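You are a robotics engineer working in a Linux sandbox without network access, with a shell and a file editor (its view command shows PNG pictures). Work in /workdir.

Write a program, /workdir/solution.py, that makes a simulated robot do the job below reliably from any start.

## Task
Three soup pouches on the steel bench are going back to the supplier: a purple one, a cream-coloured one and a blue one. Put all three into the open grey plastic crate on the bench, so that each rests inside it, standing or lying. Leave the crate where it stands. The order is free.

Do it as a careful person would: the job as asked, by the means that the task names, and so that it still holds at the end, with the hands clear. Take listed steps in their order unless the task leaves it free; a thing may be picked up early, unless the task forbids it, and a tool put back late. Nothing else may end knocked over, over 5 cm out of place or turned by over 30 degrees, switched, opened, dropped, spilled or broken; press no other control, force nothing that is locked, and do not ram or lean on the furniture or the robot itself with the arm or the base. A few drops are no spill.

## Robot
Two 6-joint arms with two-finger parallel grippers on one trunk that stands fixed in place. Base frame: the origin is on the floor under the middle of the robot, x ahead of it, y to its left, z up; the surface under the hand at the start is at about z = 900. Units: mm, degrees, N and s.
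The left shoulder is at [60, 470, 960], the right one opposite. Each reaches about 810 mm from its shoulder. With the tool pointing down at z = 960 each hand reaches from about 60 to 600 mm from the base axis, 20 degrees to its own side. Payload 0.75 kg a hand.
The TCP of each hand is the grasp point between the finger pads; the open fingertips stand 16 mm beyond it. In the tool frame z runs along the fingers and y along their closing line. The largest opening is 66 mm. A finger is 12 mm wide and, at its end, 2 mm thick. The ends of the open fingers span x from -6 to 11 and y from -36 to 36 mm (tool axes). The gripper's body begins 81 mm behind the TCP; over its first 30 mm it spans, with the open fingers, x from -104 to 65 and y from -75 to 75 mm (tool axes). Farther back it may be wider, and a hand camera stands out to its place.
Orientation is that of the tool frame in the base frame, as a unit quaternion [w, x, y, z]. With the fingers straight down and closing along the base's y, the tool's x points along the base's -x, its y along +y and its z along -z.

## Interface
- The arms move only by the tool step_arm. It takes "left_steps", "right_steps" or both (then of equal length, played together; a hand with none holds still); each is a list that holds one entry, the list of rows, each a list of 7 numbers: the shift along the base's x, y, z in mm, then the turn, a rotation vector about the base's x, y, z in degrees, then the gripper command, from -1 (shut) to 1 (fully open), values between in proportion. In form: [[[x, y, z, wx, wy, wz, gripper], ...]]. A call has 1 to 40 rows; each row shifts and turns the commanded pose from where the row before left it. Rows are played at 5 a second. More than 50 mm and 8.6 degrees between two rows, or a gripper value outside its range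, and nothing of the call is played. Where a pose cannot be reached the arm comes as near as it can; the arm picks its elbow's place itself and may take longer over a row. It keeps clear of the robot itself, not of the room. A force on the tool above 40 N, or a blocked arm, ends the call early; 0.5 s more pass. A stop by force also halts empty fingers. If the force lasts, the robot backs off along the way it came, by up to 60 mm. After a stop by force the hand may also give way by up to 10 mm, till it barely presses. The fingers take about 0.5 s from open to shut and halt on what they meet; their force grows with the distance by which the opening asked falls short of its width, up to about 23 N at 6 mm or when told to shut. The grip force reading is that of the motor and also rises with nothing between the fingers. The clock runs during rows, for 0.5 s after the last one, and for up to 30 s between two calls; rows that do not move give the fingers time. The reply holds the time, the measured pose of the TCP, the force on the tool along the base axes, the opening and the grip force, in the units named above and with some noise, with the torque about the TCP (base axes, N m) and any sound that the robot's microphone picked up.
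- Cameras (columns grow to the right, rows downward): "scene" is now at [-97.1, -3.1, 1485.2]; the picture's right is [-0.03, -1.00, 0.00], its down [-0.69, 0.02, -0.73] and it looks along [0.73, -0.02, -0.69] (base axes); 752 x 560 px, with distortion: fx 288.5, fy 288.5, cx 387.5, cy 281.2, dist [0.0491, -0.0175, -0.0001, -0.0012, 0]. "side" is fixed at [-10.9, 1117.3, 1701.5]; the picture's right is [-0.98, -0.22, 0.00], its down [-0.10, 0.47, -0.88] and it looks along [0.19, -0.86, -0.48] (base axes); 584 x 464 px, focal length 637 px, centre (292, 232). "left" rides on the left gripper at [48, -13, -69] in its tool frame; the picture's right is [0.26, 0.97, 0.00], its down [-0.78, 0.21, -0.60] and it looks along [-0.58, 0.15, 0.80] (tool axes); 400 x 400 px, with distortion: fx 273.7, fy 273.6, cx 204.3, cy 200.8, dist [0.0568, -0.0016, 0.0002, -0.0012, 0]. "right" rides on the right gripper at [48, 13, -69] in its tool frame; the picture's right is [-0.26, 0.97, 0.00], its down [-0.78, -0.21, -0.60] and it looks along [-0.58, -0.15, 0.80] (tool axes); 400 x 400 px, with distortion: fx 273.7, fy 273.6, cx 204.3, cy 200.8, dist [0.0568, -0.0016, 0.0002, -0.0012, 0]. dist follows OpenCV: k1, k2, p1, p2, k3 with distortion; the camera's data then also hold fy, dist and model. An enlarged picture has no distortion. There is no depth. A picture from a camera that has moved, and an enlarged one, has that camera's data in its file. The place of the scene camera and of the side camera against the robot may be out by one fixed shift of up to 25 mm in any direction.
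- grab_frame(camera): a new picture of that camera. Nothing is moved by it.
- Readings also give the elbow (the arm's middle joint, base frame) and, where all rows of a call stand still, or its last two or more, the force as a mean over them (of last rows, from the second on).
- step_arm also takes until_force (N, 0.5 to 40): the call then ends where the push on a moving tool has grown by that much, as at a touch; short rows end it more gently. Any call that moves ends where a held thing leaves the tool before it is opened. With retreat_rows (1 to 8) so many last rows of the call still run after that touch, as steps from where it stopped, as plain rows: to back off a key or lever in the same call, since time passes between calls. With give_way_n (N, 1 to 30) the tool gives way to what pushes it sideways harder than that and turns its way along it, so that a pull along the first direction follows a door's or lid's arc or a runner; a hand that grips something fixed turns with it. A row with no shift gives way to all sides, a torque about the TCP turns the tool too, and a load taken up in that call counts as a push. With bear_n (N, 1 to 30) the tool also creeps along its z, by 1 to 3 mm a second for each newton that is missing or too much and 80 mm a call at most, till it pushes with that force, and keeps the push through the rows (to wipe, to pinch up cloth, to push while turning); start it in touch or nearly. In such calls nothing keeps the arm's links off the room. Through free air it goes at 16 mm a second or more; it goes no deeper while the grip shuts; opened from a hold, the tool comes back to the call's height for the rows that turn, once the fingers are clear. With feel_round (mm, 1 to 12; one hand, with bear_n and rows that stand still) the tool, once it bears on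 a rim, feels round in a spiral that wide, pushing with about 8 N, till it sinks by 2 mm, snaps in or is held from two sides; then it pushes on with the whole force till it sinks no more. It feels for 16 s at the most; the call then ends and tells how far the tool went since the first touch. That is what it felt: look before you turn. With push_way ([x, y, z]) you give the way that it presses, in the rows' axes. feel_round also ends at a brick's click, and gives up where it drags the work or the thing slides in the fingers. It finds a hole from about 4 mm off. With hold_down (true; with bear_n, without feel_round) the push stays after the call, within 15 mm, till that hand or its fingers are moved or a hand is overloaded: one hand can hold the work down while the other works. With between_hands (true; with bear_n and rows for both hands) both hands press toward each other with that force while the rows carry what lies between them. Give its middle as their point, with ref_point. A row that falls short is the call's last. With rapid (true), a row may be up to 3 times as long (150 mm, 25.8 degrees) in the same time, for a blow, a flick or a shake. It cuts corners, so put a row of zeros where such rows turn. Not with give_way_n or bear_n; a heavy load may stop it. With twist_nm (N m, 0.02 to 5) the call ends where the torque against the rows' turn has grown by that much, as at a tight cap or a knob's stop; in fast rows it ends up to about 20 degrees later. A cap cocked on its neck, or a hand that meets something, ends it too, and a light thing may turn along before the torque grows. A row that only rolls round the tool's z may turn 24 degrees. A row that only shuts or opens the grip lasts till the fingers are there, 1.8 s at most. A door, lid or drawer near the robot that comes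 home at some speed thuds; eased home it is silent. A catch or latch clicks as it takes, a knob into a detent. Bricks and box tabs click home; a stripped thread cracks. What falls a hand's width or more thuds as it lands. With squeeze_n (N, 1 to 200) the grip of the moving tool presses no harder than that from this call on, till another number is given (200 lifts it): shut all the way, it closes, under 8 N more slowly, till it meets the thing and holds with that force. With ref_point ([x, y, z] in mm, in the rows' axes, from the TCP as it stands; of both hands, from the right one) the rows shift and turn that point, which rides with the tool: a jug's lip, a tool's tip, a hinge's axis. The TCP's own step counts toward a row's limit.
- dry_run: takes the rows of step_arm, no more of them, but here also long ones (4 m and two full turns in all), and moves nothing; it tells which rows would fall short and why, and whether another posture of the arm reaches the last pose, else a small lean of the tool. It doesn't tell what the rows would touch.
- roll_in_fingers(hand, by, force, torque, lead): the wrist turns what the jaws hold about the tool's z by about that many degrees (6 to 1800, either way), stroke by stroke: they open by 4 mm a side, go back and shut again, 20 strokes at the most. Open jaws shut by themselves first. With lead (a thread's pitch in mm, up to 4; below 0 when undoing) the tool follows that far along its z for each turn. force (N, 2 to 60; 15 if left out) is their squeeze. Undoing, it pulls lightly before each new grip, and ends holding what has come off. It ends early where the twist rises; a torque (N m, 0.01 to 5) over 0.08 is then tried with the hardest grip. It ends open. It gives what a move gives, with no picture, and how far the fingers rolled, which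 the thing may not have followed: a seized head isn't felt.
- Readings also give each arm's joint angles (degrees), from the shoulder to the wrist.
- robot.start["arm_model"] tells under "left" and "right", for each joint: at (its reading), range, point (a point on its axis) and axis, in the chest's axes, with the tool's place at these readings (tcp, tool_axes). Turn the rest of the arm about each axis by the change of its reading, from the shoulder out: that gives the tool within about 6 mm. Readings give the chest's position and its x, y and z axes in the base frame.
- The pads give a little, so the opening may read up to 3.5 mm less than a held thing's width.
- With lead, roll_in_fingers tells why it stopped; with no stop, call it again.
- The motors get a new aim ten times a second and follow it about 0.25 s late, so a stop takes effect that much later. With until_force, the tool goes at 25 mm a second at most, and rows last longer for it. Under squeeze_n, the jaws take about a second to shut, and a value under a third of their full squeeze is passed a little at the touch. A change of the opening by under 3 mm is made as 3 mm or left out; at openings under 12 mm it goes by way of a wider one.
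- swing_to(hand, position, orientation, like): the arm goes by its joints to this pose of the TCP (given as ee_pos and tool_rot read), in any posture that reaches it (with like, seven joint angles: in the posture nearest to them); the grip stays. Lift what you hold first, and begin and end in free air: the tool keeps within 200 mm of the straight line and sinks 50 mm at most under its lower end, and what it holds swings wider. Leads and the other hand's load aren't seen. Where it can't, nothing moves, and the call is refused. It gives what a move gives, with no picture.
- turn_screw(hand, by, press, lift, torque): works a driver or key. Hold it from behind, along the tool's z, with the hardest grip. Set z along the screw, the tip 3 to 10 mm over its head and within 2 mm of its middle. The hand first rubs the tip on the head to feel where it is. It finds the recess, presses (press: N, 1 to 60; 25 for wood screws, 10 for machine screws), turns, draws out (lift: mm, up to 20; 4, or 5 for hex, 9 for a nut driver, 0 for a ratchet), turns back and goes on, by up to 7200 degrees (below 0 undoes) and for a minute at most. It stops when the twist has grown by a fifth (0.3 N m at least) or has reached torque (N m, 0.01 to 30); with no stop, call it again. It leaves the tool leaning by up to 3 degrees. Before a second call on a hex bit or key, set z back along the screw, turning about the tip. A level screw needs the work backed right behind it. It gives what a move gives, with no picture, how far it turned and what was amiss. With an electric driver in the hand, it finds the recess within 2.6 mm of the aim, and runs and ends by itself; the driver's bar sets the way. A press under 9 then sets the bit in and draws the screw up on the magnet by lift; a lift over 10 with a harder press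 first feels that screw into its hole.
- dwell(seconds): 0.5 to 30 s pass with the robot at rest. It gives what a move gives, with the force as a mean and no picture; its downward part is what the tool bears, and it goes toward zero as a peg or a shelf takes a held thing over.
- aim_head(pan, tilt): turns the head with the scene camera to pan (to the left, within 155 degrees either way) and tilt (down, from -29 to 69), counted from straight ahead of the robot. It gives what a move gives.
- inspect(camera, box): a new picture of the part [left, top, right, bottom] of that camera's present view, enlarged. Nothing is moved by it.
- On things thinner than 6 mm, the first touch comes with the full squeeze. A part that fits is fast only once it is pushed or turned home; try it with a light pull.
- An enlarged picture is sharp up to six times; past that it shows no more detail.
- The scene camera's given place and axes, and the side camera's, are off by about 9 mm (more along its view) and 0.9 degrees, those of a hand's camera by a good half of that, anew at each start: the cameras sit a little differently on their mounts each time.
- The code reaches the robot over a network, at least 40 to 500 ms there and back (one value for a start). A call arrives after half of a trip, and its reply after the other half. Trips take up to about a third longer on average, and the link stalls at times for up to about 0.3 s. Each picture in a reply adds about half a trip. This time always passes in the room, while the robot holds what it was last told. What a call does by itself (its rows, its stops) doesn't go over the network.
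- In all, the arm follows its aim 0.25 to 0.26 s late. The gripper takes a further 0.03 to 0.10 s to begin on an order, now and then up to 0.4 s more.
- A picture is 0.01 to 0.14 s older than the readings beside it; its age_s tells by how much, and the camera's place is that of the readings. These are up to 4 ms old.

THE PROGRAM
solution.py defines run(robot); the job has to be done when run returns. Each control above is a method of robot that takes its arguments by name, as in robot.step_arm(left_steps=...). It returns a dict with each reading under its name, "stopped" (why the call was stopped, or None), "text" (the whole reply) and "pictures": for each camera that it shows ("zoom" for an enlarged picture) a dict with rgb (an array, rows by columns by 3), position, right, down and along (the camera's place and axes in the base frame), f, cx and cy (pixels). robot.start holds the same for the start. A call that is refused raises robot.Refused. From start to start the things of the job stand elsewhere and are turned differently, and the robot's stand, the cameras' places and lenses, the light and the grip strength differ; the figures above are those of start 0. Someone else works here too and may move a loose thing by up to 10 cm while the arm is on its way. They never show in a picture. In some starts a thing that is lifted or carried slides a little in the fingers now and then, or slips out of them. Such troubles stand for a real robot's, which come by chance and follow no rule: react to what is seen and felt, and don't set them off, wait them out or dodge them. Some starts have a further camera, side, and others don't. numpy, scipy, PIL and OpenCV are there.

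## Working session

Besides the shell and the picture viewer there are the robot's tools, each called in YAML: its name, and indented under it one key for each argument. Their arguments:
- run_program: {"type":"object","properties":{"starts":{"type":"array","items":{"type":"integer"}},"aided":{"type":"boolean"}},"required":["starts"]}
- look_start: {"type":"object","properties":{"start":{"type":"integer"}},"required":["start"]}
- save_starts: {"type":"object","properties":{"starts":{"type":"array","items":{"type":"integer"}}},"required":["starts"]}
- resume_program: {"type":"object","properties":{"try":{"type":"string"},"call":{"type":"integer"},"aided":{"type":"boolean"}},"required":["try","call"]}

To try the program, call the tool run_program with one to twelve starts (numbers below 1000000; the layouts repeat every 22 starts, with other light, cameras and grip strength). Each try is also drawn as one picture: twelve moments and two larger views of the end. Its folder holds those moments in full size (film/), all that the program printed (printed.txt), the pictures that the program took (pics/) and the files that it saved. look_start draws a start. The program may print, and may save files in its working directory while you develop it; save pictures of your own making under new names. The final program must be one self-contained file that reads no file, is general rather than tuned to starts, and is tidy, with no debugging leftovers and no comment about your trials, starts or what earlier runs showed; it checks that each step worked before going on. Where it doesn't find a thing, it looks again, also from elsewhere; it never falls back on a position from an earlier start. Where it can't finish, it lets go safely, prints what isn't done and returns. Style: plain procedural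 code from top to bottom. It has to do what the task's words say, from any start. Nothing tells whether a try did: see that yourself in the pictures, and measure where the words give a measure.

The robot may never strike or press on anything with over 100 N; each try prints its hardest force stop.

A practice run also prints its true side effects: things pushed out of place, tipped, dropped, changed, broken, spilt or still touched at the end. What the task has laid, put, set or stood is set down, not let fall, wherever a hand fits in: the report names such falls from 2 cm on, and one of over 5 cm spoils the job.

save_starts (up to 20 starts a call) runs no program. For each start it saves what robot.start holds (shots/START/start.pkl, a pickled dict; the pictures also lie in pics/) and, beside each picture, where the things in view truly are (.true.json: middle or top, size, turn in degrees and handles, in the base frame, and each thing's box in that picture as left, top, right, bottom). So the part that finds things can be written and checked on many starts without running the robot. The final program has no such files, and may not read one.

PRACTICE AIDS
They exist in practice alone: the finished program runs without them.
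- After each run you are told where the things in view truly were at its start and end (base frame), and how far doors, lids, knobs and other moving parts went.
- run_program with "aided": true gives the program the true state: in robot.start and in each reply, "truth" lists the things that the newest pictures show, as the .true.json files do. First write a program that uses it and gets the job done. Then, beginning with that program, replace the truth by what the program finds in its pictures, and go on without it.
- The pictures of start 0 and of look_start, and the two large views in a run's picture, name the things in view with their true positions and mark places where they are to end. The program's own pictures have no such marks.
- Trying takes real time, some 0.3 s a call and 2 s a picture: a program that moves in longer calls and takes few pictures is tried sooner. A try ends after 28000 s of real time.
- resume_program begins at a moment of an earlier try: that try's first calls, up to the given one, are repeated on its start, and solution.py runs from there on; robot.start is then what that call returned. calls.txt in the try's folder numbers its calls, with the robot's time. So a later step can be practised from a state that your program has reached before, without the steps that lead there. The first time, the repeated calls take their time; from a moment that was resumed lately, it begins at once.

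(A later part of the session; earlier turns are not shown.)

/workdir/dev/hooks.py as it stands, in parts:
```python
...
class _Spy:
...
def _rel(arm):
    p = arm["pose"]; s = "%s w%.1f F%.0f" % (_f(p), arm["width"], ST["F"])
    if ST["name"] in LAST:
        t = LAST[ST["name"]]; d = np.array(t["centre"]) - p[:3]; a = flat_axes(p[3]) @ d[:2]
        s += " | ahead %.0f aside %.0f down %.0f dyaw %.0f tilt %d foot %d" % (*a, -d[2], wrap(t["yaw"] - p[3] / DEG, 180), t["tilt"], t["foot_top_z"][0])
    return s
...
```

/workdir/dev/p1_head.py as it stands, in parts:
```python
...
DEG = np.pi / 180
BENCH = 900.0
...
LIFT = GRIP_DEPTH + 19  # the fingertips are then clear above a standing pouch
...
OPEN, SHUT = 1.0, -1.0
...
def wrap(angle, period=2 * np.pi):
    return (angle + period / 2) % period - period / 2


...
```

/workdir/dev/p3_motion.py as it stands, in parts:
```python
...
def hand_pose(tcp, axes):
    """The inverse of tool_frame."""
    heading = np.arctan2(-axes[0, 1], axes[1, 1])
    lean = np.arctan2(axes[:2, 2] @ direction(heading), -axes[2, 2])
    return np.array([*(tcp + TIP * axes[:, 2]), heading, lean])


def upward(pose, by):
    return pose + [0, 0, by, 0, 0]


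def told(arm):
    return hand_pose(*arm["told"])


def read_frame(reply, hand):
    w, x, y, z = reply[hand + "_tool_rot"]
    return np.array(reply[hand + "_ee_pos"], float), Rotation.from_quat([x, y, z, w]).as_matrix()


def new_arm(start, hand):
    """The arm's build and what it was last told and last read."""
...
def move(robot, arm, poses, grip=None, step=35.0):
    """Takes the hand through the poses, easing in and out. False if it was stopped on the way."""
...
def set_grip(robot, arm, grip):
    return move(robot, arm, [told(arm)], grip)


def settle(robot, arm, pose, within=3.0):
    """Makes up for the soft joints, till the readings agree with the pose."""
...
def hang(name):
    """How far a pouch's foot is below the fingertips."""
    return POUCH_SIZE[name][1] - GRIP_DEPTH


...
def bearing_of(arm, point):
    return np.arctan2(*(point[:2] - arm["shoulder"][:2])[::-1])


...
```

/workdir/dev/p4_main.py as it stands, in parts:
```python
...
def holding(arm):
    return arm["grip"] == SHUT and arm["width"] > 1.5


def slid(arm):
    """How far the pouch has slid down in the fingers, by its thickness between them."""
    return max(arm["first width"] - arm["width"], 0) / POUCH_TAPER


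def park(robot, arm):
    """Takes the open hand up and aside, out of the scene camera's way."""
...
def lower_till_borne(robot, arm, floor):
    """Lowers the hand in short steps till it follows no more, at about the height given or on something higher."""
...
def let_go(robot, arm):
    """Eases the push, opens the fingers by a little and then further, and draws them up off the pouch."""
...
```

```bash
cd /workdir && grep -v -E ' (check|crate|step) ' runs/014_start15/trace.txt | cut -c1-170; echo; grep -v -E ' (check|crate|step) ' runs/014_start26/trace.txt | cut -c1-170
```

```text
t8    calibration  s0.90 
t8    world    purple(415 241 900 -10 0) cream(376 -385 900 100 0) blue(445 376 900 75 0) shift(0 0 7)
t28   look    blue s0.75 (414 436 1139 -63 0) change(-3 1 0 0 6 0) err(-3 -4 0 0) tilt0
t28   plan    blue (442 377 1033 -105 20)(395 -9 1237 -27 64)(410 -7 1045 -27 48) room 45
t49   pre     blue s0.93 nearby 0.93
t54   shut    blue (444 377 1029 -105 21) w20.5 F16 | ahead -5 aside -2 down 36 dyaw 0 tilt 1 foot 900
t56   way      (441 379 1112 -105 21) w12.4 F21 | ahead -6 aside -0 down 65 dyaw 1 tilt 0 foot 954 off(0 2 -5)
t58   way      (446 377 1085 -105 21) w12.4 F20 | ahead -6 aside -1 down 64 dyaw 1 tilt 1 foot 927 off(4 0 -12)
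t72   gone    blue (445 389 1166 -106 33) w66.0 F14 | ahead 5 aside -3 down 173 dyaw 1 tilt 0 foot 900
t78   world    purple(413 241 900 -9 0) cream(374 -385 900 100 0) blue(439 381 900 75 0) shift(-2 0 7)
t84   look    blue s0.71 (384 346 1140 33 0) change(-7 1 1 0 5 -1) err(-9 -4 1 0) tilt0
t84   plan    blue (432 381 1033 75 20)(409 0 1237 -28 62)(424 -3 1045 -28 48) room 38
t101  pre     blue s0.97 nearby 0.96
t106  shut    blue (432 381 1028 75 21) w16.1 F15 | ahead 6 aside -8 down 35 dyaw 0 tilt 0 foot 900
t109  way      (431 380 1112 75 20) w16.1 F23 | ahead 5 aside -4 down 36 dyaw 2 tilt 1 foot 982 off(-2 -1 -5)
t116  way      (408 -3 1233 -28 61) w15.2 F29 | ahead 17 aside -5 down 39 dyaw 1 tilt 8 foot 1093 off(0 -2 -16)
t116  held    blue s0.52 change(11 -17 1 4 -2 2) (408 -3 1233 -28 61) w15.2 F29 | ahead 17 aside -5 down 39 dyaw 1 tilt 8 foot 1093
t121  way      (410 14 1087 -28 47) w15.2 F6 | ahead 9 aside -7 down 44 dyaw -0 tilt 10 foot 940 off(-3 -1 -8)
t128  touch   blue (412 14 1048 -28 49) w15.2 F19 | ahead 14 aside -11 down 41 dyaw -2 tilt 6 foot 910
t138  gone    blue (391 23 1119 -28 46) w66.0 F8 | ahead 32 aside -1 down 114 dyaw 6 tilt 0 foot 912
t144  world    purple(410 241 900 -10 0) cream(371 -385 900 100 0) blue(415 6 912 -20 0) shift(-5 1 7)
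t152  look    purple s0.66 (367 294 1139 -51 0) change(-3 1 -2 -1 3 -7) err(-8 -2 -2 -1) tilt0
t152  plan    purple (407 242 1047 -11 20)(308 -65 1251 -69 61)(304 -68 1059 -69 48) room 42
t166  pre     purple s0.98 nearby 0.98
t172  shut    purple (407 242 1052 -11 19) w14.7 F13 | ahead 7 aside -0 down 52 dyaw -2 tilt 1 foot 900
      STOP stopped in row 9 (left hand): the held thing left the tool; the commanded p (405 243 1128 -11 20) w0.0 F5 | ahead -6 aside 154 down 212 dyaw -2 tilt 98 foot 87
t174  way      (405 243 1128 -11 20) w0.0 F5 | ahead -6 aside 154 down 212 dyaw -2 tilt 98 foot 871 off(-2 1 -3)
t181  gone    purple (392 246 1182 -11 20) w66.0 F19 | ahead 8 aside 154 down 266 dyaw -2 tilt 98 foot 871
t186  world    purple(400 286 929 170 95) cream(370 -384 900 100 0) blue(414 6 912 -20 0) shift(-6 1 7)
t196  look    cream s1.16 (333 -439 1140 58 0) change(0 4 1 2 3 1) err(-2 -2 1 1) tilt0
t196  plan    cream (370 -381 1047 102 20)(384 -108 1251 0 56)(407 -107 1059 0 48) room 56
t208  pre     cream s1.10 nearby 1.10
t213  shut    cream (370 -381 1046 102 21) w14.7 F9 | ahead 1 aside -3 down 46 dyaw -1 tilt 0 foot 900
t216  way      (369 -382 1125 102 20) w14.7 F22 | ahead 1 aside -1 down 45 dyaw -0 tilt 1 foot 979 off(-1 -2 -6)
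t222  way      (384 -104 1252 1 56) w14.0 F30 | ahead 4 aside 3 down 59 dyaw 1 tilt 7 foot 1083 off(-1 5 -11)
t222  held    cream s0.57 change(3 5 -6 -6 -3 -2) (384 -104 1252 1 56) w14.0 F30 | ahead 4 aside 3 down 59 dyaw 1 tilt 7 foot 1083
t227  way      (404 -107 1097 0 47) w14.0 F15 | ahead -7 aside 0 down 60 dyaw -0 tilt 2 foot 934 off(-1 5 -18)
t231  touch   cream (403 -109 1073 0 48) w14.0 F19 | ahead -5 aside -0 down 61 dyaw -0 tilt 2 foot 911
t240  gone    cream (380 -107 1165 0 48) w66.0 F10 | ahead 18 aside 1 down 153 dyaw 0 tilt 0 foot 912
t245  world    purple(400 286 929 169 95) cream(389 -107 912 -2 0) blue(414 7 912 -20 0) shift(-6 2 7)

t8    calibration  s0.85 
t8    world    purple(431 129 900 -15 0) cream(410 -454 900 -3 0) blue(338 354 900 135 0) shift(0 0 29)
t27   look    blue s0.72 (332 420 1139 -86 1) change(-14 1 -9 0 -4 0) err(-3 -1 -9 -1) tilt0
t27   plan    blue (325 355 1033 -45 20)(407 -56 1237 -42 69)(454 -58 1045 -42 48) room 34
t48   pre     blue s1.14 nearby 1.14
t53   shut    blue (324 356 1037 -45 19) w14.4 F6 | ahead 2 aside -3 down 43 dyaw 1 tilt 3 foot 899
t56   way      (321 355 1114 -45 20) w7.4 F17 | ahead -2 aside -6 down 70 dyaw 0 tilt 0 foot 951 off(-3 0 -3)
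t57   way      (325 355 1089 -45 19) w6.2 F9 | ahead -3 aside -6 down 74 dyaw 1 tilt 1 foot 921 off(0 0 -4)
t69   gone    blue (314 363 1162 -45 20) w66.0 F8 | ahead 12 aside -3 down 169 dyaw 1 tilt 0 foot 900
t74   world    purple(422 130 900 -15 0) cream(401 -453 900 -3 0) blue(321 352 900 135 0) shift(-9 1 29)
t81   look    blue s0.68 (315 417 1140 -86 1) change(-3 4 -6 -1 -3 0) err(-2 3 -6 -2) tilt0
t81   plan    blue (318 356 1033 -46 20)(411 -53 1237 -38 70)(453 -54 1045 -38 48) room 36
t98   pre     blue s1.13 nearby 1.13
t103  shut    blue (316 357 1033 -46 20) w15.6 F8 | ahead 6 aside -4 down 39 dyaw 2 tilt 2 foot 899
t106  way      (315 357 1113 -46 20) w8.4 F18 | ahead 1 aside -4 down 66 dyaw 2 tilt 2 foot 953 off(-4 1 -4)
t107  way      (317 356 1089 -46 19) w8.4 F11 | ahead 0 aside -5 down 65 dyaw 3 tilt 1 foot 929 off(-1 0 -5)
t121  gone    blue (309 365 1154 -46 20) w66.0 F10 | ahead 12 aside -1 down 161 dyaw 3 tilt 0 foot 900
t126  world    purple(421 132 900 -15 0) cream(400 -451 900 -3 0) blue(316 356 900 136 0) shift(-10 3 29)
t133  look    blue s0.68 (309 421 1143 -85 1) change(-2 3 -6 -1 -3 1) err(-2 4 -6 -2) tilt0
t133  plan    blue (314 360 1033 -45 20)(408 -55 1237 -42 69)(452 -58 1045 -42 48) room 37
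t153  pre     blue s1.14 nearby 1.14
t158  shut    blue (312 360 1034 -45 20) w15.4 F7 | ahead 5 aside -4 down 40 dyaw 2 tilt 2 foot 899
      STOP stopped in row 9 (left hand): the held thing left the tool; the commanded p (311 359 1113 -45 20) w0.0 F5 | ahead -21 aside 19 down 120 dyaw 58 tilt 0 foot 900
t160  way      (311 359 1113 -45 20) w0.0 F5 | ahead -21 aside 19 down 120 dyaw 58 tilt 0 foot 900 off(-3 0 -4)
t168  gone    blue (302 369 1181 -45 20) w66.0 F13 | ahead -8 aside 19 down 188 dyaw 58 tilt 0 foot 900
t172  world    purple(420 133 900 -15 0) cream(399 -450 900 -3 0) blue(310 390 900 13 0) shift(-11 4 29)
t184  look    blue s0.80 (253 422 1144 -29 1) change(4 4 -3 -1 2 3) err(4 5 -3 -1) tilt0
t184  plan    blue (314 393 1033 12 20)(377 -76 1237 -65 67)(369 -114 1045 -65 48) room 29
t204  pre     blue s0.74 nearby 0.74
t210  shut    blue (314 395 1030 12 20) w17.5 F4 | ahead -5 aside -7 down 37 dyaw -0 tilt 0 foot 900
t212  way      (312 394 1114 13 20) w17.5 F17 | ahead -4 aside -7 down 37 dyaw -1 tilt 1 foot 984 off(-3 0 -3)
t220  way      (378 -80 1232 -64 65) w16.8 F30 | ahead 11 aside -7 down 29 dyaw 0 tilt 10 foot 1099 off(0 -4 -17)
t220  held    blue s0.95 change(-1 -7 15 -1 -11 0) (378 -80 1232 -64 65) w16.8 F30 | ahead 11 aside -7 down 29 dyaw 0 tilt 10 foot 1099
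t224  way      (371 -107 1065 -64 47) w16.8 F21 | ahead -1 aside -9 down 34 dyaw -1 tilt 9 foot 927 off(1 1 -15)
t228  touch   blue (373 -109 1046 -64 48) w16.8 F7 | ahead 2 aside -8 down 34 dyaw -0 tilt 6 foot 912
t237  gone    blue (362 -90 1121 -65 49) w66.0 F22 | ahead 12 aside -4 down 116 dyaw 11 tilt 0 foot 912
t244  world    purple(421 134 900 -15 0) cream(400 -449 900 -3 0) blue(367 -101 912 -54 0) shift(-10 4 29)
t259  look    purple s0.83 (372 211 1138 -57 8) change(3 11 3 -2 1 2) err(4 13 3 0) tilt0
t259  plan    purple (424 144 1047 -17 20)(443 -59 1251 -48 75)(443 -59 1059 -48 48) room 28
t273  pre     purple s0.91 nearby 0.91
t279  shut    purple (423 145 1044 -17 18) w16.3 F3 | ahead 0 aside -11 down 43 dyaw 0 tilt 1 foot 900
t282  way      (424 144 1123 -17 19) w16.3 F30 | ahead 1 aside -11 down 43 dyaw -1 tilt 1 foot 978 off(0 0 -8)
t287  way      (448 -62 1243 -48 73) w15.8 F31 | ahead 9 aside -9 down 38 dyaw -1 tilt 5 foot 1097 off(4 -3 -20)
t287  held    purple s1.16 change(5 -5 10 -2 -5 -1) (448 -62 1243 -48 73) w15.8 F31 | ahead 9 aside -9 down 38 dyaw -1 tilt 5 foot 1097
t292  way      (437 -55 1082 -48 47) w15.8 F31 | ahead -11 aside -10 down 43 dyaw -2 tilt 22 foot 916 off(-2 -1 -16)
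t296  touch   purple (438 -56 1073 -48 49) w15.8 F22 | ahead -9 aside -11 down 42 dyaw -2 tilt 21 foot 908
t305  gone    purple (426 -40 1140 -48 51) w65.8 F9 | ahead 21 aside -9 down 128 dyaw 2 tilt 0 foot 912
t312  world    purple(437 -57 912 -46 0) cream(401 -447 900 -3 0) blue(367 -99 912 -54 0) shift(-9 6 29)
t322  look    cream s0.97 (351 -403 1140 -45 1) change(-3 -3 -5 -4 1 4) err(3 -3 -5 -4) tilt0
t322  plan    cream (398 -450 1047 -7 20)(446 -231 1251 32 46)(446 -231 1059 32 40) room 60
t331  pre     cream s0.94 nearby 0.94
t336  shut    cream (396 -450 1051 -7 19) w14.6 F12 | ahead -2 aside -4 down 51 dyaw 4 tilt 0 foot 900
t339  way      (395 -450 1125 -7 19) w14.6 F19 | ahead -3 aside -5 down 51 dyaw 3 tilt 1 foot 973 off(-3 0 -6)
t343  way      (447 -232 1258 32 45) w13.9 F4 | ahead 7 aside -6 down 57 dyaw 2 tilt 9 foot 1090 off(0 -1 -5)
t343  held    cream s1.27 change(2 3 -3 4 -8 -3) (447 -232 1258 32 45) w13.9 F4 | ahead 7 aside -6 down 57 dyaw 2 tilt 9 foot 1090
t348  way      (445 -232 1091 32 38) w13.9 F16 | ahead 0 aside -3 down 58 dyaw 4 tilt 3 foot 932 off(1 2 -21)
t351  touch   cream (445 -232 1071 32 40) w13.9 F17 | ahead 0 aside -3 down 58 dyaw 4 tilt 3 foot 911
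t360  gone    cream (429 -243 1165 32 38) w66.0 F7 | ahead 19 aside -8 down 153 dyaw 2 tilt 0 foot 912
t365  world    purple(436 -57 912 -46 0) cream(452 -237 912 35 0) blue(367 -100 912 -54 0) shift(-10 6 29)
```

View /workdir/runs/014_start15/film.png

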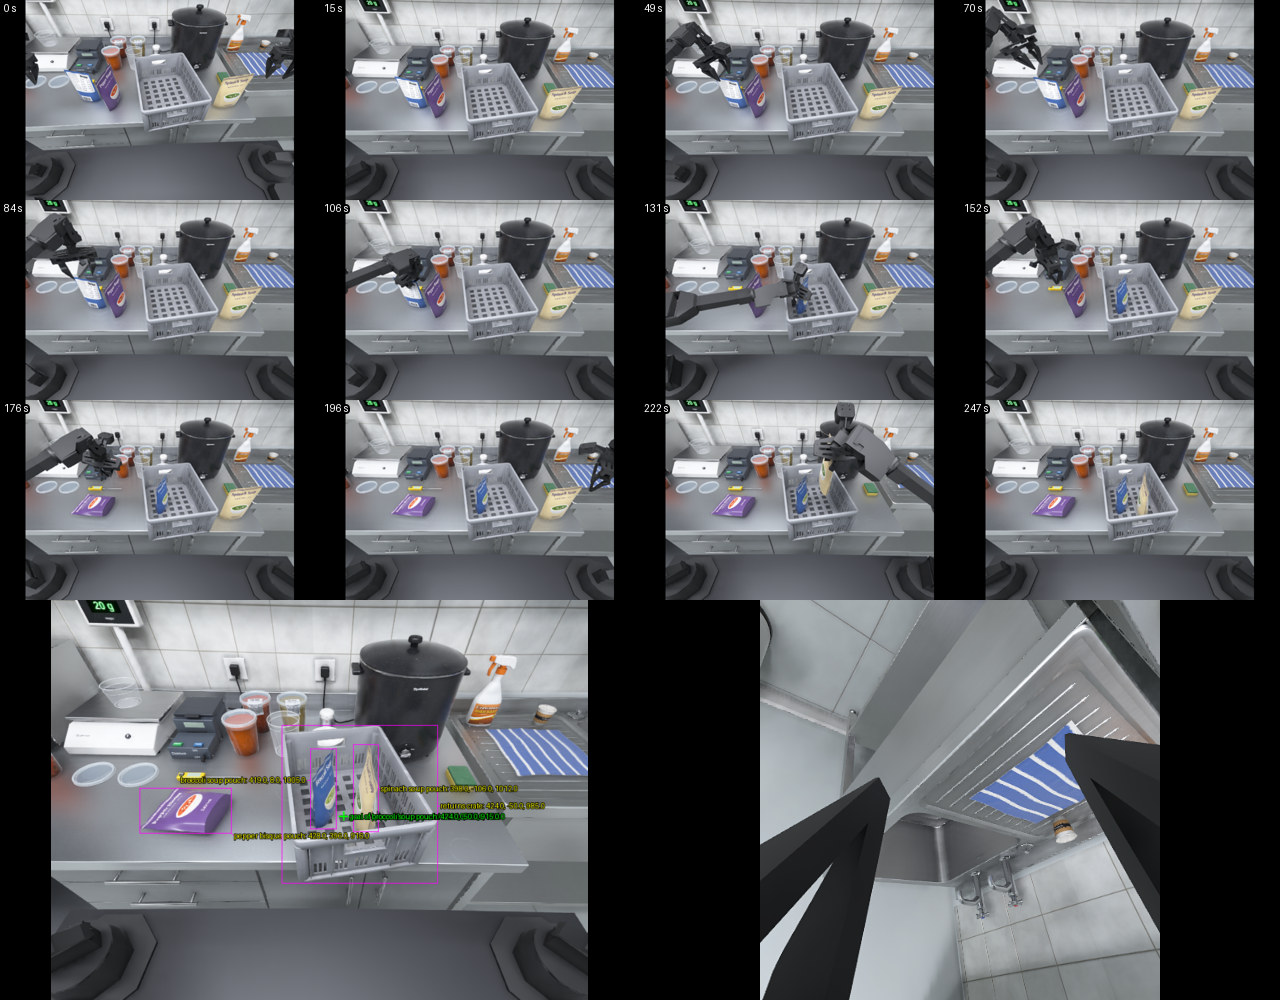

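```bash
cd /workdir && cut -c1-200 runs/014_start15/calls.txt | sed -n 62,76p; echo; cut -c1-200 runs/014_start26/calls.txt | sed -n 10,20p; cat dev/bx.sh; cat dev/x_grip.py; ls runs | tr '\n' ' '
```

```text
62 151.6 s step_arm
63 151.7 s grab_frame
64 164.1 s step_arm
65 165.1 s step_arm
66 166.1 s step_arm
67 166.2 s grab_frame
68 166.6 s inspect
69 169.6 s step_arm
70 171.6 s step_arm
71 174.3 s step_arm
72 176.0 s step_arm
73 177.8 s step_arm
74 179.6 s step_arm
75 181.4 s step_arm
76 185.9 s step_arm

10 27.1 s grab_frame
11 45.9 s step_arm
12 46.9 s step_arm
13 47.9 s step_arm
14 47.9 s grab_frame
15 48.1 s inspect
16 51.0 s step_arm
17 52.9 s step_arm
18 55.5 s step_arm
19 56.9 s step_arm
20 57.9 s step_arm
#!/bin/bash
# usage: bx.sh exp.py 'extra python'
cd /workdir; cat dev/p1_head.py dev/p2_vision.py dev/p3_motion.py dev/p4_main.py dev/hooks.py dev/$1 > solution.py; echo "$2" >> solution.py
def note(*a, **k): pass
def run(robot):
    robot = _Spy(robot)
    arm = new_arm(robot.start, "left"); park(robot, arm); robot.grab_frame(camera="scene")
    name = "blue"; ST["name"] = name; home = np.array(LAST[name]["centre"][:2]); res = {c: [] for c in CASES}
    h0 = LAST[name]["yaw"] * DEG; h0 = h0 if abs(wrap(h0 - bearing_of(arm, home))) < np.pi / 2 else wrap(h0 + np.pi)
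    for case in CASES * CYCLES:
        depth, off, sq = case; t = LAST[name]
        if t["tilt"] > 20: break
        h = h0 + wrap(t["yaw"] * DEG - h0, np.pi)
        pick = np.array([*(np.array(t["centre"][:2]) + off * direction(h)), BENCH + POUCH_SIZE[name][1] - depth, h, 20 * DEG])
        above = upward(pick, depth + 18)
        move(robot, arm, [upward(above, 20), above], OPEN); settle(robot, arm, above)
        move(robot, arm, [told(arm) + pick - above], step=20); settle(robot, arm, pick, 4)
        move(robot, arm, [told(arm)], SHUT, squeeze_n=sq); move(robot, arm, [told(arm)], SHUT)
        w = w0 = arm["width"]; t0 = ST["t"]; ev = []
        base = np.array([*(home + off * direction(h0)), pick[2] + 55, h0, 20 * DEG])
        for k in range(N):
            move(robot, arm, [upward(base, 22 * (k % 2))], step=20)
            if w - arm["width"] > 0.45:
                ev.append(("%.1f" % (w - arm["width"])) if w - arm["width"] < 4.5 else "L%d" % k); w = arm["width"]
            if w0 - w > 3.2: break
        res[case].append("%.0f:" % w0 + ",".join(ev))
        if holding(arm) and LAST[name]["foot_top_z"][0] > 903: lower_till_borne(robot, arm, pick[2] + 20)
        let_go(robot, arm); robot.grab_frame(camera="scene")
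    for c in CASES: print(c, " ".join(res[c]))
003_start0 004_start0 004_start10 005_start10 005_start22 006_start10 006_start4 007_start0 007_start1 007_start26 007_start3 008_start2 008_start5 009_start11 009_start12 009_start6 009_start7 009_start8 009_start9 010_start13 010_start14 010_start15 010_start16 010_start17 010_start18 010_start19 010_start20 010_start21 010_start23 010_start25 010_start26 011_start16 012_start12 012_start16 012_start21 013_start12 013_start14 013_start16 013_start2 013_start20 013_start21 013_start23 013_start26 014_start11 014_start14 014_start15 014_start16 014_start18 014_start19 014_start23 014_start26 
```

```bash
cd /workdir && cat > dev/x_lift.py <<'EOF'
def note(*a, **k): pass
def run(robot):
    robot = _Spy(robot)
    arm = new_arm(robot.start, "left"); arm["grip"] = SHUT; ST["name"] = NAME
    for rows in CALLS:
        r = robot.step_arm(left_steps=[[[0, 0, float(dz), 0, 0, 0, -1.0] for dz in rows]])
        arm["pose"], arm["width"] = hand_pose(*read_frame(r, "left")), r["left_gripper_width"]
        ST["F"] = r["left_grip_force"]
        print("%.1f" % r["time"], _rel(arm), "STOP " + r["stopped"][:60] if r["stopped"] else "")
        if r["stopped"]: break
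    r = robot.dwell(seconds=1); robot.grab_frame(camera="scene"); print(_rel(arm))
EOF
dev/bx.sh x_lift.py 'NAME="purple"; CALLS=[[6]]*13'
```

```text
(no output)
```

resume_program:
  try: "runs/014_start15"
  call: 70
  aided: true

```text
start 15: the program ran to its end; ended at 184 s after 15 calls; force stops 0; side effects: bisque pouch is still touched; picture: runs/015_start15/film.png
truly, at the start (base frame, mm): pepper bisque pouch middle [415.0, 244.0, 1000.0], turned -10.0 degrees; returns crate middle [424.0, -50.0, 985.0], turned -170.0 degrees; spinach soup pouch middle [372.0, -379.0, 1000.0], turned -79.0 degrees; broccoli soup pouch middle [445.0, 381.0, 993.0], turned 75.0 degrees; thermometer key middle [580.0, 470.0, 919.0], slid to -0.0 (shut 0.0, open 2.0); sponge middle [578.0, -440.0, 916.0]; probe thermometer middle [580.0, 380.0, 909.0], turned -90.0 degrees; tub lid middle [595.0, 620.0, 904.0], turned -90.0 degrees; printer switch middle [670.0, 430.0, 918.0], turned to -24.0 degrees (shut -24.0, open 24.0); feed key middle [699.0, 445.0, 954.0], slid to -0.0 (shut 0.0, open 2.0); print key middle [699.0, 515.0, 954.0], slid to -0.0 (shut 0.0, open 2.0)
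truly, at the end (base frame, mm): pepper bisque pouch middle [408.0, 250.0, 1041.0], turned -12.0 degrees; returns crate middle [424.0, -50.0, 985.0], turned -170.0 degrees; spinach soup pouch middle [372.0, -379.0, 1000.0], turned -79.0 degrees; broccoli soup pouch middle [419.0, 8.0, 1005.0], turned -22.0 degrees; probe thermometer middle [580.0, 380.0, 909.0], turned -90.0 degrees; thermometer key middle [580.0, 470.0, 919.0], slid to -0.0 (shut 0.0, open 2.0); tub lid middle [750.0, 300.0, 1030.0], turned -80.0 degrees; carrot ginger soup tub middle [750.0, 300.0, 966.0], turned -80.0 degrees; printer switch middle [670.0, 430.0, 918.0], turned to -24.0 degrees (shut -24.0, open 24.0); empty quart tub middle [750.0, 150.0, 966.0], turned -90.0 degrees; feed key middle [699.0, 445.0, 954.0], slid to -0.0 (shut 0.0, open 2.0); print key middle [699.0, 515.0, 954.0], slid to -0.0 (shut 0.0, open 2.0)
truly, parts that move: thermometer key slides from 0 (shut) to 2 (open) mm: -0 at the start, -0 to -0 on the way, -0 at the end; printer switch turns from -24 (shut) to 24 (open) degrees: -24 at the start, -24 to -24 on the way, -24 at the end; feed key slides from 0 (shut) to 2 (open) mm: -0 at the start, -0 to -0 on the way, -0 at the end; print key slides from 0 (shut) to 2 (open) mm: -0 at the start, -0 to -0 on the way, -0 at the end; top bench drawer unit drawer slides from 0 (shut) to 635 (open) mm: 0 at the start, 0 to 0 on the way, 0 at the end; shop scale tare button slides from 0 (shut) to 2 (open) mm: -0 at the start, -0 to -0 on the way, -0 at the end; soup kettle heat dial turns from 210 (shut) to 0 (open) degrees: 140 at the start, 140 to 140 on the way, 140 at the end
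172.5 (405 242 1052 -10 18) w14.5 F33 | ahead 7 aside 1 down 51 dyaw -3 tilt 1 foot 900 
173.3 (404 244 1056 -11 18) w14.5 F34 | ahead 7 aside 2 down 51 dyaw -3 tilt 2 foot 903 
174.2 (405 243 1065 -11 19) w16.1 F0 | ahead 4 aside 5 down 64 dyaw -2 tilt 3 foot 900 
175.0 (404 243 1070 -11 18) w11.3 F33 | ahead 4 aside 3 down 64 dyaw -2 tilt 3 foot 905 
175.8 (404 243 1075 -11 18) w11.3 F33 | ahead 4 aside 3 down 63 dyaw -2 tilt 3 foot 910 
176.7 (404 244 1083 -11 18) w11.3 F33 | ahead 5 aside 4 down 64 dyaw -2 tilt 3 foot 917 
177.5 (404 243 1091 -11 19) w12.0 F0 | ahead 4 aside 4 down 74 dyaw -2 tilt 3 foot 916 
178.3 (404 244 1098 -11 19) w4.4 F33 | ahead 3 aside 7 down 90 dyaw -1 tilt 5 foot 906 
179.1 (404 244 1106 -11 19) w4.4 F32 | ahead 3 aside 7 down 90 dyaw -1 tilt 5 foot 913 
179.9 (403 244 1113 -11 19) w4.4 F33 | ahead 3 aside 8 down 91 dyaw -1 tilt 5 foot 920 
180.8 (403 244 1119 -11 19) w4.4 F33 | ahead 3 aside 7 down 91 dyaw -1 tilt 5 foot 926 
181.7 (403 244 1125 -11 19) w4.4 F33 | ahead 3 aside 7 down 90 dyaw -1 tilt 5 foot 932 
182.6 (404 244 1131 -11 19) w4.4 F33 | ahead 3 aside 7 down 90 dyaw -0 tilt 5 foot 938 
(404 244 1131 -11 19) w4.4 F33 | ahead 3 aside 7 down 90 dyaw -1 tilt 5 foot 939
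```

```bash
cd /workdir && cat > dev/x_lift2.py <<'EOF'
def note(*a, **k): pass
def run(robot):
    robot = _Spy(robot)
    arms = {h: new_arm(robot.start, h) for h in ("left", "right")}
    for a in arms.values(): park(robot, a)
    robot.grab_frame(camera="scene")
    res = {c: [] for c in CASES}; todo = list(CASES * CYCLES)
    for name, hand in (("purple", "left"), ("cream", "right"), ("blue", "left")):
        arm = arms[hand]; ST["name"] = name; home = np.array(LAST[name]["centre"][:2])
        h0 = LAST[name]["yaw"] * DEG; h0 = h0 if abs(wrap(h0 - bearing_of(arm, home))) < np.pi / 2 else wrap(h0 + np.pi)
        if name == "purple" and SKIP: continue
        while todo:
            t = LAST[name]
            if t["tilt"] > 20: break
            case = todo.pop(0); step, stages = case
            h = h0 + wrap(t["yaw"] * DEG - h0, np.pi)
            pick = np.array([*t["centre"][:2], BENCH + hang(name), h, 20 * DEG])
            above = upward(pick, LIFT)
            move(robot, arm, [upward(told(arm), max(0, above[2] + 20 - told(arm)[2])), upward(above, 20), above], OPEN); settle(robot, arm, above)
            move(robot, arm, [told(arm) + pick - above], step=20); settle(robot, arm, pick, 4)
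            set_grip(robot, arm, SHUT); arm["first width"] = arm["width"]; ev = []; z0 = told(arm)
            for k in range(stages):
                move(robot, arm, [upward(z0, (LIFT + 6) * (k + 1) / stages)], step=step)
                ev.append("%.0f" % slid(arm) if holding(arm) else "L")
                if slid(arm) > 15 or not holding(arm): break
            if holding(arm):
                if slid(arm) < 15: move(robot, arm, [np.array([*home, pick[2] + LIFT + 6, h0, 20 * DEG])])
                move(robot, arm, [upward(told(arm), -max(0, LAST[name]["foot_top_z"][0] - 898))], step=15)
                lower_till_borne(robot, arm, arm["pose"][2] - slid(arm) - (LAST[name]["foot_top_z"][0] - 900))
            else:
                robot.dwell(seconds=1); robot.grab_frame(camera="scene"); u = LAST[name]
                ev.append("(d%.0f y%.0f t%d)" % (np.linalg.norm(np.array(u["centre"][:2]) - t["centre"][:2]), wrap(u["yaw"] - t["yaw"], 180), u["tilt"]))
            let_go(robot, arm); robot.grab_frame(camera="scene")
            if LAST[name]["tilt"] > 20: ev.append("FELL")
            res[case].append("/".join(ev) if set(ev) != {"0"} else ".")
        park(robot, arm)
    for c in CASES: print(c, " ".join(res[c]))
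EOF
dev/bx.sh x_lift2.py 'SKIP=True; CASES=[(15,1),(4,3)]; CYCLES=12'; for d in runs/013_* runs/012_*; do echo $d; cut -c1-200 $d/printed.txt | head -4; done
```

```text
runs/013_start12
(42, 4, 200) 15: 15:L0 16:L0 16:0.8 16:1.2
(58, 4, 200) 20: 19: 19:1.9 20:L0 19:L0
(50, 4, 12) 19:1.5 19: 19: 18:1.1 19:0.8
runs/013_start14
(42, 4, 200) 15:0.6 16: 15: 16:L24
(58, 4, 200) 20: 20: 19:1.7,1.4
(50, 4, 12) 21:1.9 21:L0 18:
runs/013_start16
(42, 4, 200) 15: 15: 16:1.6 14:0.7,1.0 14:
(58, 4, 200) 18:0.7 20:1.3 19: 19:L0 19:1.0
(50, 4, 12) 19: 19:1.6 18:1.0 18:1.3 18:
runs/013_start2
(42, 4, 200) 15:1.1 13:1.5 13:L0 14:0.7,1.5 14:1.5,1.8
(58, 4, 200) 18:1.1 17:L0 18:1.4 19:L0 18:
(50, 4, 12) 18: 17:L0 19:1.1 18:L0 19:
runs/013_start20
(42, 4, 200) 14: 14: 13: 14: 13:1.1,0.5
(58, 4, 200) 18: 16:1.5 16:L0 18: 16:
(50, 4, 12) 18:1.9,2.2 18:2.1,1.3 17:1.4,0.6,1.3 16:L0 16:L16
runs/013_start21
(42, 4, 200) 14:1.0 15: 13:1.2 13:0.9 15:
(58, 4, 200) 18: 19:1.9 19:1.0,1.3 18:0.6,0.6 19:1.6
(50, 4, 12) 19: 19:L0 19:L0 18: 18:0.9
runs/013_start23
(42, 4, 200) 16: 16:L0 17: 16:1.2,1.7 15:1.2
(58, 4, 200) 22: 20:1.5,1.1 22:0.9,1.8,0.8 21:L0 22:1.5
(50, 4, 12) 19:1.1,1.8,2.3 20: 20: 19:L0 21:1.2,1.1
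runs/013_start26
(42, 4, 200) 14:L0 13: 14:1.9 13: 12:
(58, 4, 200) 17:L0 18:1.5 18: 18:1.0 17:
(50, 4, 12) 18: 18: 18: 18:1.2,1.4 17:
runs/012_start12
CASE blue 42 4 200 (381 359 1040 5 19) w16.0 F0 | ahead -4 aside 2 down 47 dyaw 0 tilt 1 foot 900
   lifted (384 360 1094 5 19) w16.0 F0 | ahead -4 aside 2 down 47 dyaw 0 tilt 1 foot 953
   14.8@23 | end 39 (359 356 1109 5 18) w14.8 F0 | ahead -5 aside 3 down 50 dyaw 0 tilt 1 foot 964
CASE purple 60 -12 200 (471 267 1042 -14 18) w18.6 F0 | ahead 12 aside 2 down 41 dyaw -1 tilt 2 foot 899
runs/012_start16
CASE blue 42 4 200 (403 388 1041 52 20) w14.9 F0 | ahead -3 aside -1 down 48 dyaw -0 tilt 0 foot 900
   lifted (405 391 1094 52 20) w14.9 F0 | ahead -3 aside -0 down 49 dyaw 0 tilt 1 foot 952
   14.2@27 | end 36 (389 368 1116 52 20) w13.9 F0 | ahead -5 aside 0 down 53 dyaw 0 tilt 1 foot 969
CASE purple 60 -12 200 (359 225 1039 25 20) w19.1 F0 | ahead 14 aside -1 down 39 dyaw 0 tilt 0 foot 900
runs/012_start21
CASE blue 42 4 200 (456 439 1041 -19 19) w14.7 F0 | ahead -2 aside 0 down 48 dyaw -0 tilt 1 foot 900
   lifted (460 437 1097 -19 20) w0.0 F0 | ahead -15 aside 4 down 104 dyaw 0 tilt 0 foot 900
   0.0@2 | end 2 (460 437 1097 -19 20) w0.0 F0 | ahead -15 aside 4 down 104 dyaw 0 tilt 0 foot 900
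CASE purple 60 -12 200 (389 320 1041 -16 20) w17.3 F0 | ahead 13 aside -2 down 41 dyaw 1 tilt 0 foot 900
```

run_program:
  starts: [15,26,12,2,23,21]
  aided: true

```text
start 15: the program ran to its end; ended at 691 s after 404 calls; force stops 0; side effects: sponge tipped; sponge was pushed out of place; spinach pouch was dropped, not set down; spinach soup pouch was let fall 8 cm into its place; picture: runs/016_start15/film.png
truly, at the start (base frame, mm): pepper bisque pouch middle [415.0, 244.0, 1000.0], turned -10.0 degrees; returns crate middle [424.0, -50.0, 985.0], turned -170.0 degrees; spinach soup pouch middle [372.0, -379.0, 1000.0], turned -79.0 degrees; broccoli soup pouch middle [445.0, 381.0, 993.0], turned 75.0 degrees; thermometer key middle [580.0, 470.0, 919.0], slid to -0.0 (shut 0.0, open 2.0); sponge middle [578.0, -440.0, 916.0]; probe thermometer middle [580.0, 380.0, 909.0], turned -90.0 degrees; tub lid middle [595.0, 620.0, 904.0], turned -90.0 degrees; printer switch middle [670.0, 430.0, 918.0], turned to -24.0 degrees (shut -24.0, open 24.0); feed key middle [699.0, 445.0, 954.0], slid to -0.0 (shut 0.0, open 2.0); print key middle [699.0, 515.0, 954.0], slid to -0.0 (shut 0.0, open 2.0)
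truly, at the end (base frame, mm): pepper bisque pouch middle [415.0, 244.0, 1000.0], turned -10.0 degrees; returns crate middle [424.0, -50.0, 985.0], turned -170.0 degrees; spinach soup pouch middle [516.0, -335.0, 916.0], turned -71.0 degrees; broccoli soup pouch middle [445.0, 377.0, 993.0], turned 75.0 degrees
truly, parts that move: thermometer key slides from 0 (shut) to 2 (open) mm: -0 at the start, -0 to -0 on the way, -0 at the end; printer switch turns from -24 (shut) to 24 (open) degrees: -24 at the start, -24 to -24 on the way, -24 at the end; feed key slides from 0 (shut) to 2 (open) mm: -0 at the start, -0 to -0 on the way, -0 at the end; print key slides from 0 (shut) to 2 (open) mm: -0 at the start, -0 to -0 on the way, -0 at the end; soup kettle heat dial turns from 210 (shut) to 0 (open) degrees: 140 at the start, 140 to 140 on the way, 140 at the end; top bench drawer unit drawer slides from 0 (shut) to 635 (open) mm: 0 at the start, 0 to 0 on the way, 0 at the end; shop scale tare button slides from 0 (shut) to 2 (open) mm: -0 at the start, -0 to -0 on the way, -0 at the end; printer cover turns from 0 (shut) to 100 (open) degrees: -0 at the start, -0 to -0 on the way, -0 at the end
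(15, 1) . . . . . . 1 0/FELL . . 46 .
(4, 3) . 18 . 1/1/1 1/1/1 0/0/5 9/41 . . . 22 .

start 26: the program ran to its end; ended at 636 s after 368 calls; force stops 0; side effects: none; picture: runs/016_start26/film.png
truly, at the start (base frame, mm): pepper bisque pouch middle [420.0, 131.0, 1000.0], turned -17.0 degrees; returns crate middle [442.0, -156.0, 985.0], turned -89.0 degrees; spinach soup pouch middle [395.0, -447.0, 1000.0], turned 177.0 degrees; broccoli soup pouch middle [328.0, 356.0, 993.0], turned 136.0 degrees; sponge middle [578.0, -490.0, 916.0]; thermometer key middle [580.0, 420.0, 919.0], slid to -0.0 (shut 0.0, open 2.0); probe thermometer middle [580.0, 330.0, 909.0], turned -90.0 degrees; tub lid middle [595.0, 570.0, 904.0], turned -90.0 degrees; soup kettle heat dial middle [668.0, -320.0, 952.0], turned to 140.0 degrees (shut 210.0, open 0.0); print key middle [699.0, 465.0, 954.0], slid to -0.0 (shut 0.0, open 2.0)
truly, at the end (base frame, mm): pepper bisque pouch middle [420.0, 131.0, 1000.0], turned -17.0 degrees; returns crate middle [442.0, -156.0, 985.0], turned -89.0 degrees; spinach soup pouch middle [490.0, -623.0, 916.0], turned -140.0 degrees; broccoli soup pouch middle [327.0, 357.0, 993.0], turned 137.0 degrees
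truly, parts that move: thermometer key slides from 0 (shut) to 2 (open) mm: -0 at the start, -0 to -0 on the way, -0 at the end; soup kettle heat dial turns from 210 (shut) to 0 (open) degrees: 140 at the start, 140 to 140 on the way, 140 at the end; print key slides from 0 (shut) to 2 (open) mm: -0 at the start, -0 to -0 on the way, -0 at the end; printer switch turns from -24 (shut) to 24 (open) degrees: -24 at the start, -24 to -24 on the way, -24 at the end; feed key slides from 0 (shut) to 2 (open) mm: -0 at the start, -0 to -0 on the way, -0 at the end; top bench drawer unit drawer slides from 0 (shut) to 635 (open) mm: 0 at the start, 0 to 0 on the way, 0 at the end
(15, 1) . 56 . L/(d14 y2 t0) . 1 1 1 22 0/FELL L/(d23 y10 t0) .
(4, 3) . . . 0/38 . . 25 . . . . .

start 12: the program ran to its end; ended at 758 s after 384 calls; force stops 0; side effects: spinach soup pouch was let fall 4 cm into its place; picture: runs/016_start12/film.png
truly, at the start (base frame, mm): pepper bisque pouch middle [484.0, 263.0, 1000.0], turned -14.0 degrees; returns crate middle [438.0, -21.0, 985.0], turned 95.0 degrees; spinach soup pouch middle [444.0, -398.0, 1000.0], turned 122.0 degrees; broccoli soup pouch middle [378.0, 359.0, 993.0], turned 5.0 degrees; thermometer key middle [630.0, 520.0, 919.0], slid to -0.0 (shut 0.0, open 2.0); probe thermometer middle [630.0, 430.0, 909.0], turned -90.0 degrees; sponge middle [628.0, -390.0, 916.0]
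truly, at the end (base frame, mm): pepper bisque pouch middle [484.0, 263.0, 1000.0], turned -14.0 degrees; returns crate middle [438.0, -21.0, 985.0], turned 95.0 degrees; spinach soup pouch middle [444.0, -406.0, 1000.0], turned 121.0 degrees; broccoli soup pouch middle [378.0, 359.0, 993.0], turned 5.0 degrees
truly, parts that move: thermometer key slides from 0 (shut) to 2 (open) mm: -0 at the start, -0 to -0 on the way, -0 at the end; soup kettle heat dial turns from 210 (shut) to 0 (open) degrees: 140 at the start, 140 to 140 on the way, 140 at the end
(15, 1) . 5 . . . 8 . 35 . 4 . .
(4, 3) 2/2/2 26 . . . . . . 2/2/2 . 0/8/8 0/0/L/(d14 y1 t12)

start 2: the program ran to its end; ended at 554 s after 312 calls; force stops 0; side effects: broccoli pouch on the floor; spinach pouch was dropped, not set down; spinach soup pouch was let fall 6 cm into its place; picture: runs/016_start2/film.png
truly, at the start (base frame, mm): pepper bisque pouch middle [396.0, 253.0, 1000.0], turned -3.0 degrees; returns crate middle [468.0, -23.0, 985.0], turned -87.0 degrees; spinach soup pouch middle [423.0, -394.0, 1000.0], turned 73.0 degrees; broccoli soup pouch middle [411.0, 377.0, 993.0], turned -107.0 degrees; thermometer key middle [580.0, 470.0, 919.0], slid to -0.0 (shut 0.0, open 2.0); sponge middle [578.0, -440.0, 916.0]; probe thermometer middle [580.0, 380.0, 909.0], turned -90.0 degrees; tub lid middle [595.0, 620.0, 904.0], turned -90.0 degrees; printer switch middle [670.0, 430.0, 918.0], turned to -24.0 degrees (shut -24.0, open 24.0); feed key middle [699.0, 445.0, 954.0], slid to -0.0 (shut 0.0, open 2.0)
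truly, at the end (base frame, mm): pepper bisque pouch middle [389.0, 249.0, 1000.0], turned 14.0 degrees; returns crate middle [468.0, -23.0, 985.0], turned -87.0 degrees; spinach soup pouch middle [310.0, -324.0, 916.0], turned 58.0 degrees; broccoli soup pouch middle [171.0, 444.0, 16.0], turned -8.0 degrees
truly, parts that move: thermometer key slides from 0 (shut) to 2 (open) mm: -0 at the start, -0 to -0 on the way, -0 at the end; printer switch turns from -24 (shut) to 24 (open) degrees: -24 at the start, -24 to -24 on the way, -24 at the end; feed key slides from 0 (shut) to 2 (open) mm: -0 at the start, -0 to -0 on the way, -0 at the end; soup kettle heat dial turns from 210 (shut) to 0 (open) degrees: 140 at the start, 140 to 140 on the way, 140 at the end; print key slides from 0 (shut) to 2 (open) mm: -0 at the start, -0 to -0 on the way, -0 at the end; top bench drawer unit drawer slides from 0 (shut) to 635 (open) mm: 0 at the start, 0 to 0 on the way, -0 at the end
(15, 1) . . . 50 L/(d131 y-12 t99)/FELL . 1 2 . L/(d252 y-81 t99)/FELL
(4, 3) 1/1/1 . . . . 10/10/16 2/2/2 2/2/2 0/0/2

start 23: the program ran to its end; ended at 673 s after 365 calls; force stops 0; side effects: none; picture: runs/016_start23/film.png
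truly, at the start (base frame, mm): pepper bisque pouch middle [354.0, 166.0, 1000.0], turned 9.0 degrees; returns crate middle [420.0, -107.0, 985.0], turned 95.0 degrees; spinach soup pouch middle [372.0, -485.0, 1000.0], turned 110.0 degrees; broccoli soup pouch middle [447.0, 321.0, 993.0], turned 173.0 degrees; sponge middle [578.0, -490.0, 916.0]; thermometer key middle [580.0, 420.0, 919.0], slid to -0.0 (shut 0.0, open 2.0); probe thermometer middle [580.0, 330.0, 909.0], turned -90.0 degrees; tub lid middle [595.0, 570.0, 904.0], turned -90.0 degrees; soup kettle heat dial middle [668.0, -320.0, 952.0], turned to 140.0 degrees (shut 210.0, open 0.0); print key middle [699.0, 465.0, 954.0], slid to -0.0 (shut 0.0, open 2.0)
truly, at the end (base frame, mm): pepper bisque pouch middle [354.0, 166.0, 1000.0], turned 9.0 degrees; returns crate middle [420.0, -103.0, 985.0], turned 95.0 degrees; spinach soup pouch middle [447.0, -437.0, 919.0], turned 159.0 degrees; broccoli soup pouch middle [444.0, 321.0, 993.0], turned 173.0 degrees
truly, parts that move: thermometer key slides from 0 (shut) to 2 (open) mm: -0 at the start, -0 to -0 on the way, -0 at the end; soup kettle heat dial turns from 210 (shut) to 0 (open) degrees: 140 at the start, 140 to 140 on the way, 140 at the end; print key slides from 0 (shut) to 2 (open) mm: -0 at the start, -0 to -0 on the way, -0 at the end; printer switch turns from -24 (shut) to 24 (open) degrees: -24 at the start, -24 to -24 on the way, -24 at the end; feed key slides from 0 (shut) to 2 (open) mm: -0 at the start, -0 to -0 on the way, -0 at the end; top bench drawer unit drawer slides from 0 (shut) to 635 (open) mm: 0 at the start, 0 to 0 on the way, 0 at the end; shop scale tare button slides from 0 (shut) to 2 (open) mm: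 -0 at the start, -0 to -0 on the way, -0 at the end
(15, 1) 1 . 51 . L/(d89 y49 t97)/FELL . . . . . . .
(4, 3) 0/46 . . . . . . . 1/1/1 . . .

start 21: the program ran to its end; ended at 648 s after 394 calls; force stops 0; side effects: none; picture: runs/016_start21/film.png
truly, at the start (base frame, mm): pepper bisque pouch middle [402.0, 316.0, 1000.0], turned -16.0 degrees; returns crate middle [435.0, -21.0, 985.0], turned 91.0 degrees; spinach soup pouch middle [439.0, -275.0, 1000.0], turned 0.0 degrees; broccoli soup pouch middle [454.0, 440.0, 993.0], turned 161.0 degrees; thermometer key middle [580.0, 470.0, 919.0], slid to -0.0 (shut 0.0, open 2.0); sponge middle [578.0, -440.0, 916.0]; probe thermometer middle [580.0, 380.0, 909.0], turned -90.0 degrees; tub lid middle [595.0, 620.0, 904.0], turned -90.0 degrees; printer switch middle [670.0, 430.0, 918.0], turned to -24.0 degrees (shut -24.0, open 24.0); feed key middle [699.0, 445.0, 954.0], slid to -0.0 (shut 0.0, open 2.0)
truly, at the end (base frame, mm): pepper bisque pouch middle [402.0, 316.0, 1000.0], turned -16.0 degrees; returns crate middle [435.0, -20.0, 985.0], turned 91.0 degrees; spinach soup pouch middle [440.0, -275.0, 1000.0], turned 0.0 degrees; broccoli soup pouch middle [454.0, 440.0, 993.0], turned 161.0 degrees
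truly, parts that move: thermometer key slides from 0 (shut) to 2 (open) mm: -0 at the start, -0 to -0 on the way, -0 at the end; printer switch turns from -24 (shut) to 24 (open) degrees: -24 at the start, -24 to -24 on the way, -24 at the end; feed key slides from 0 (shut) to 2 (open) mm: -0 at the start, -0 to -0 on the way, -0 at the end; soup kettle heat dial turns from 210 (shut) to 0 (open) degrees: 140 at the start, 140 to 140 on the way, 140 at the end
(15, 1) L/(d14 y2 t0) . . L/(d11 y0 t0) 37 . 4 . . . . 5
(4, 3) . 16 . . . 12/12/12 5/5/5 . 0/0/5 23 0/1/1 .
```

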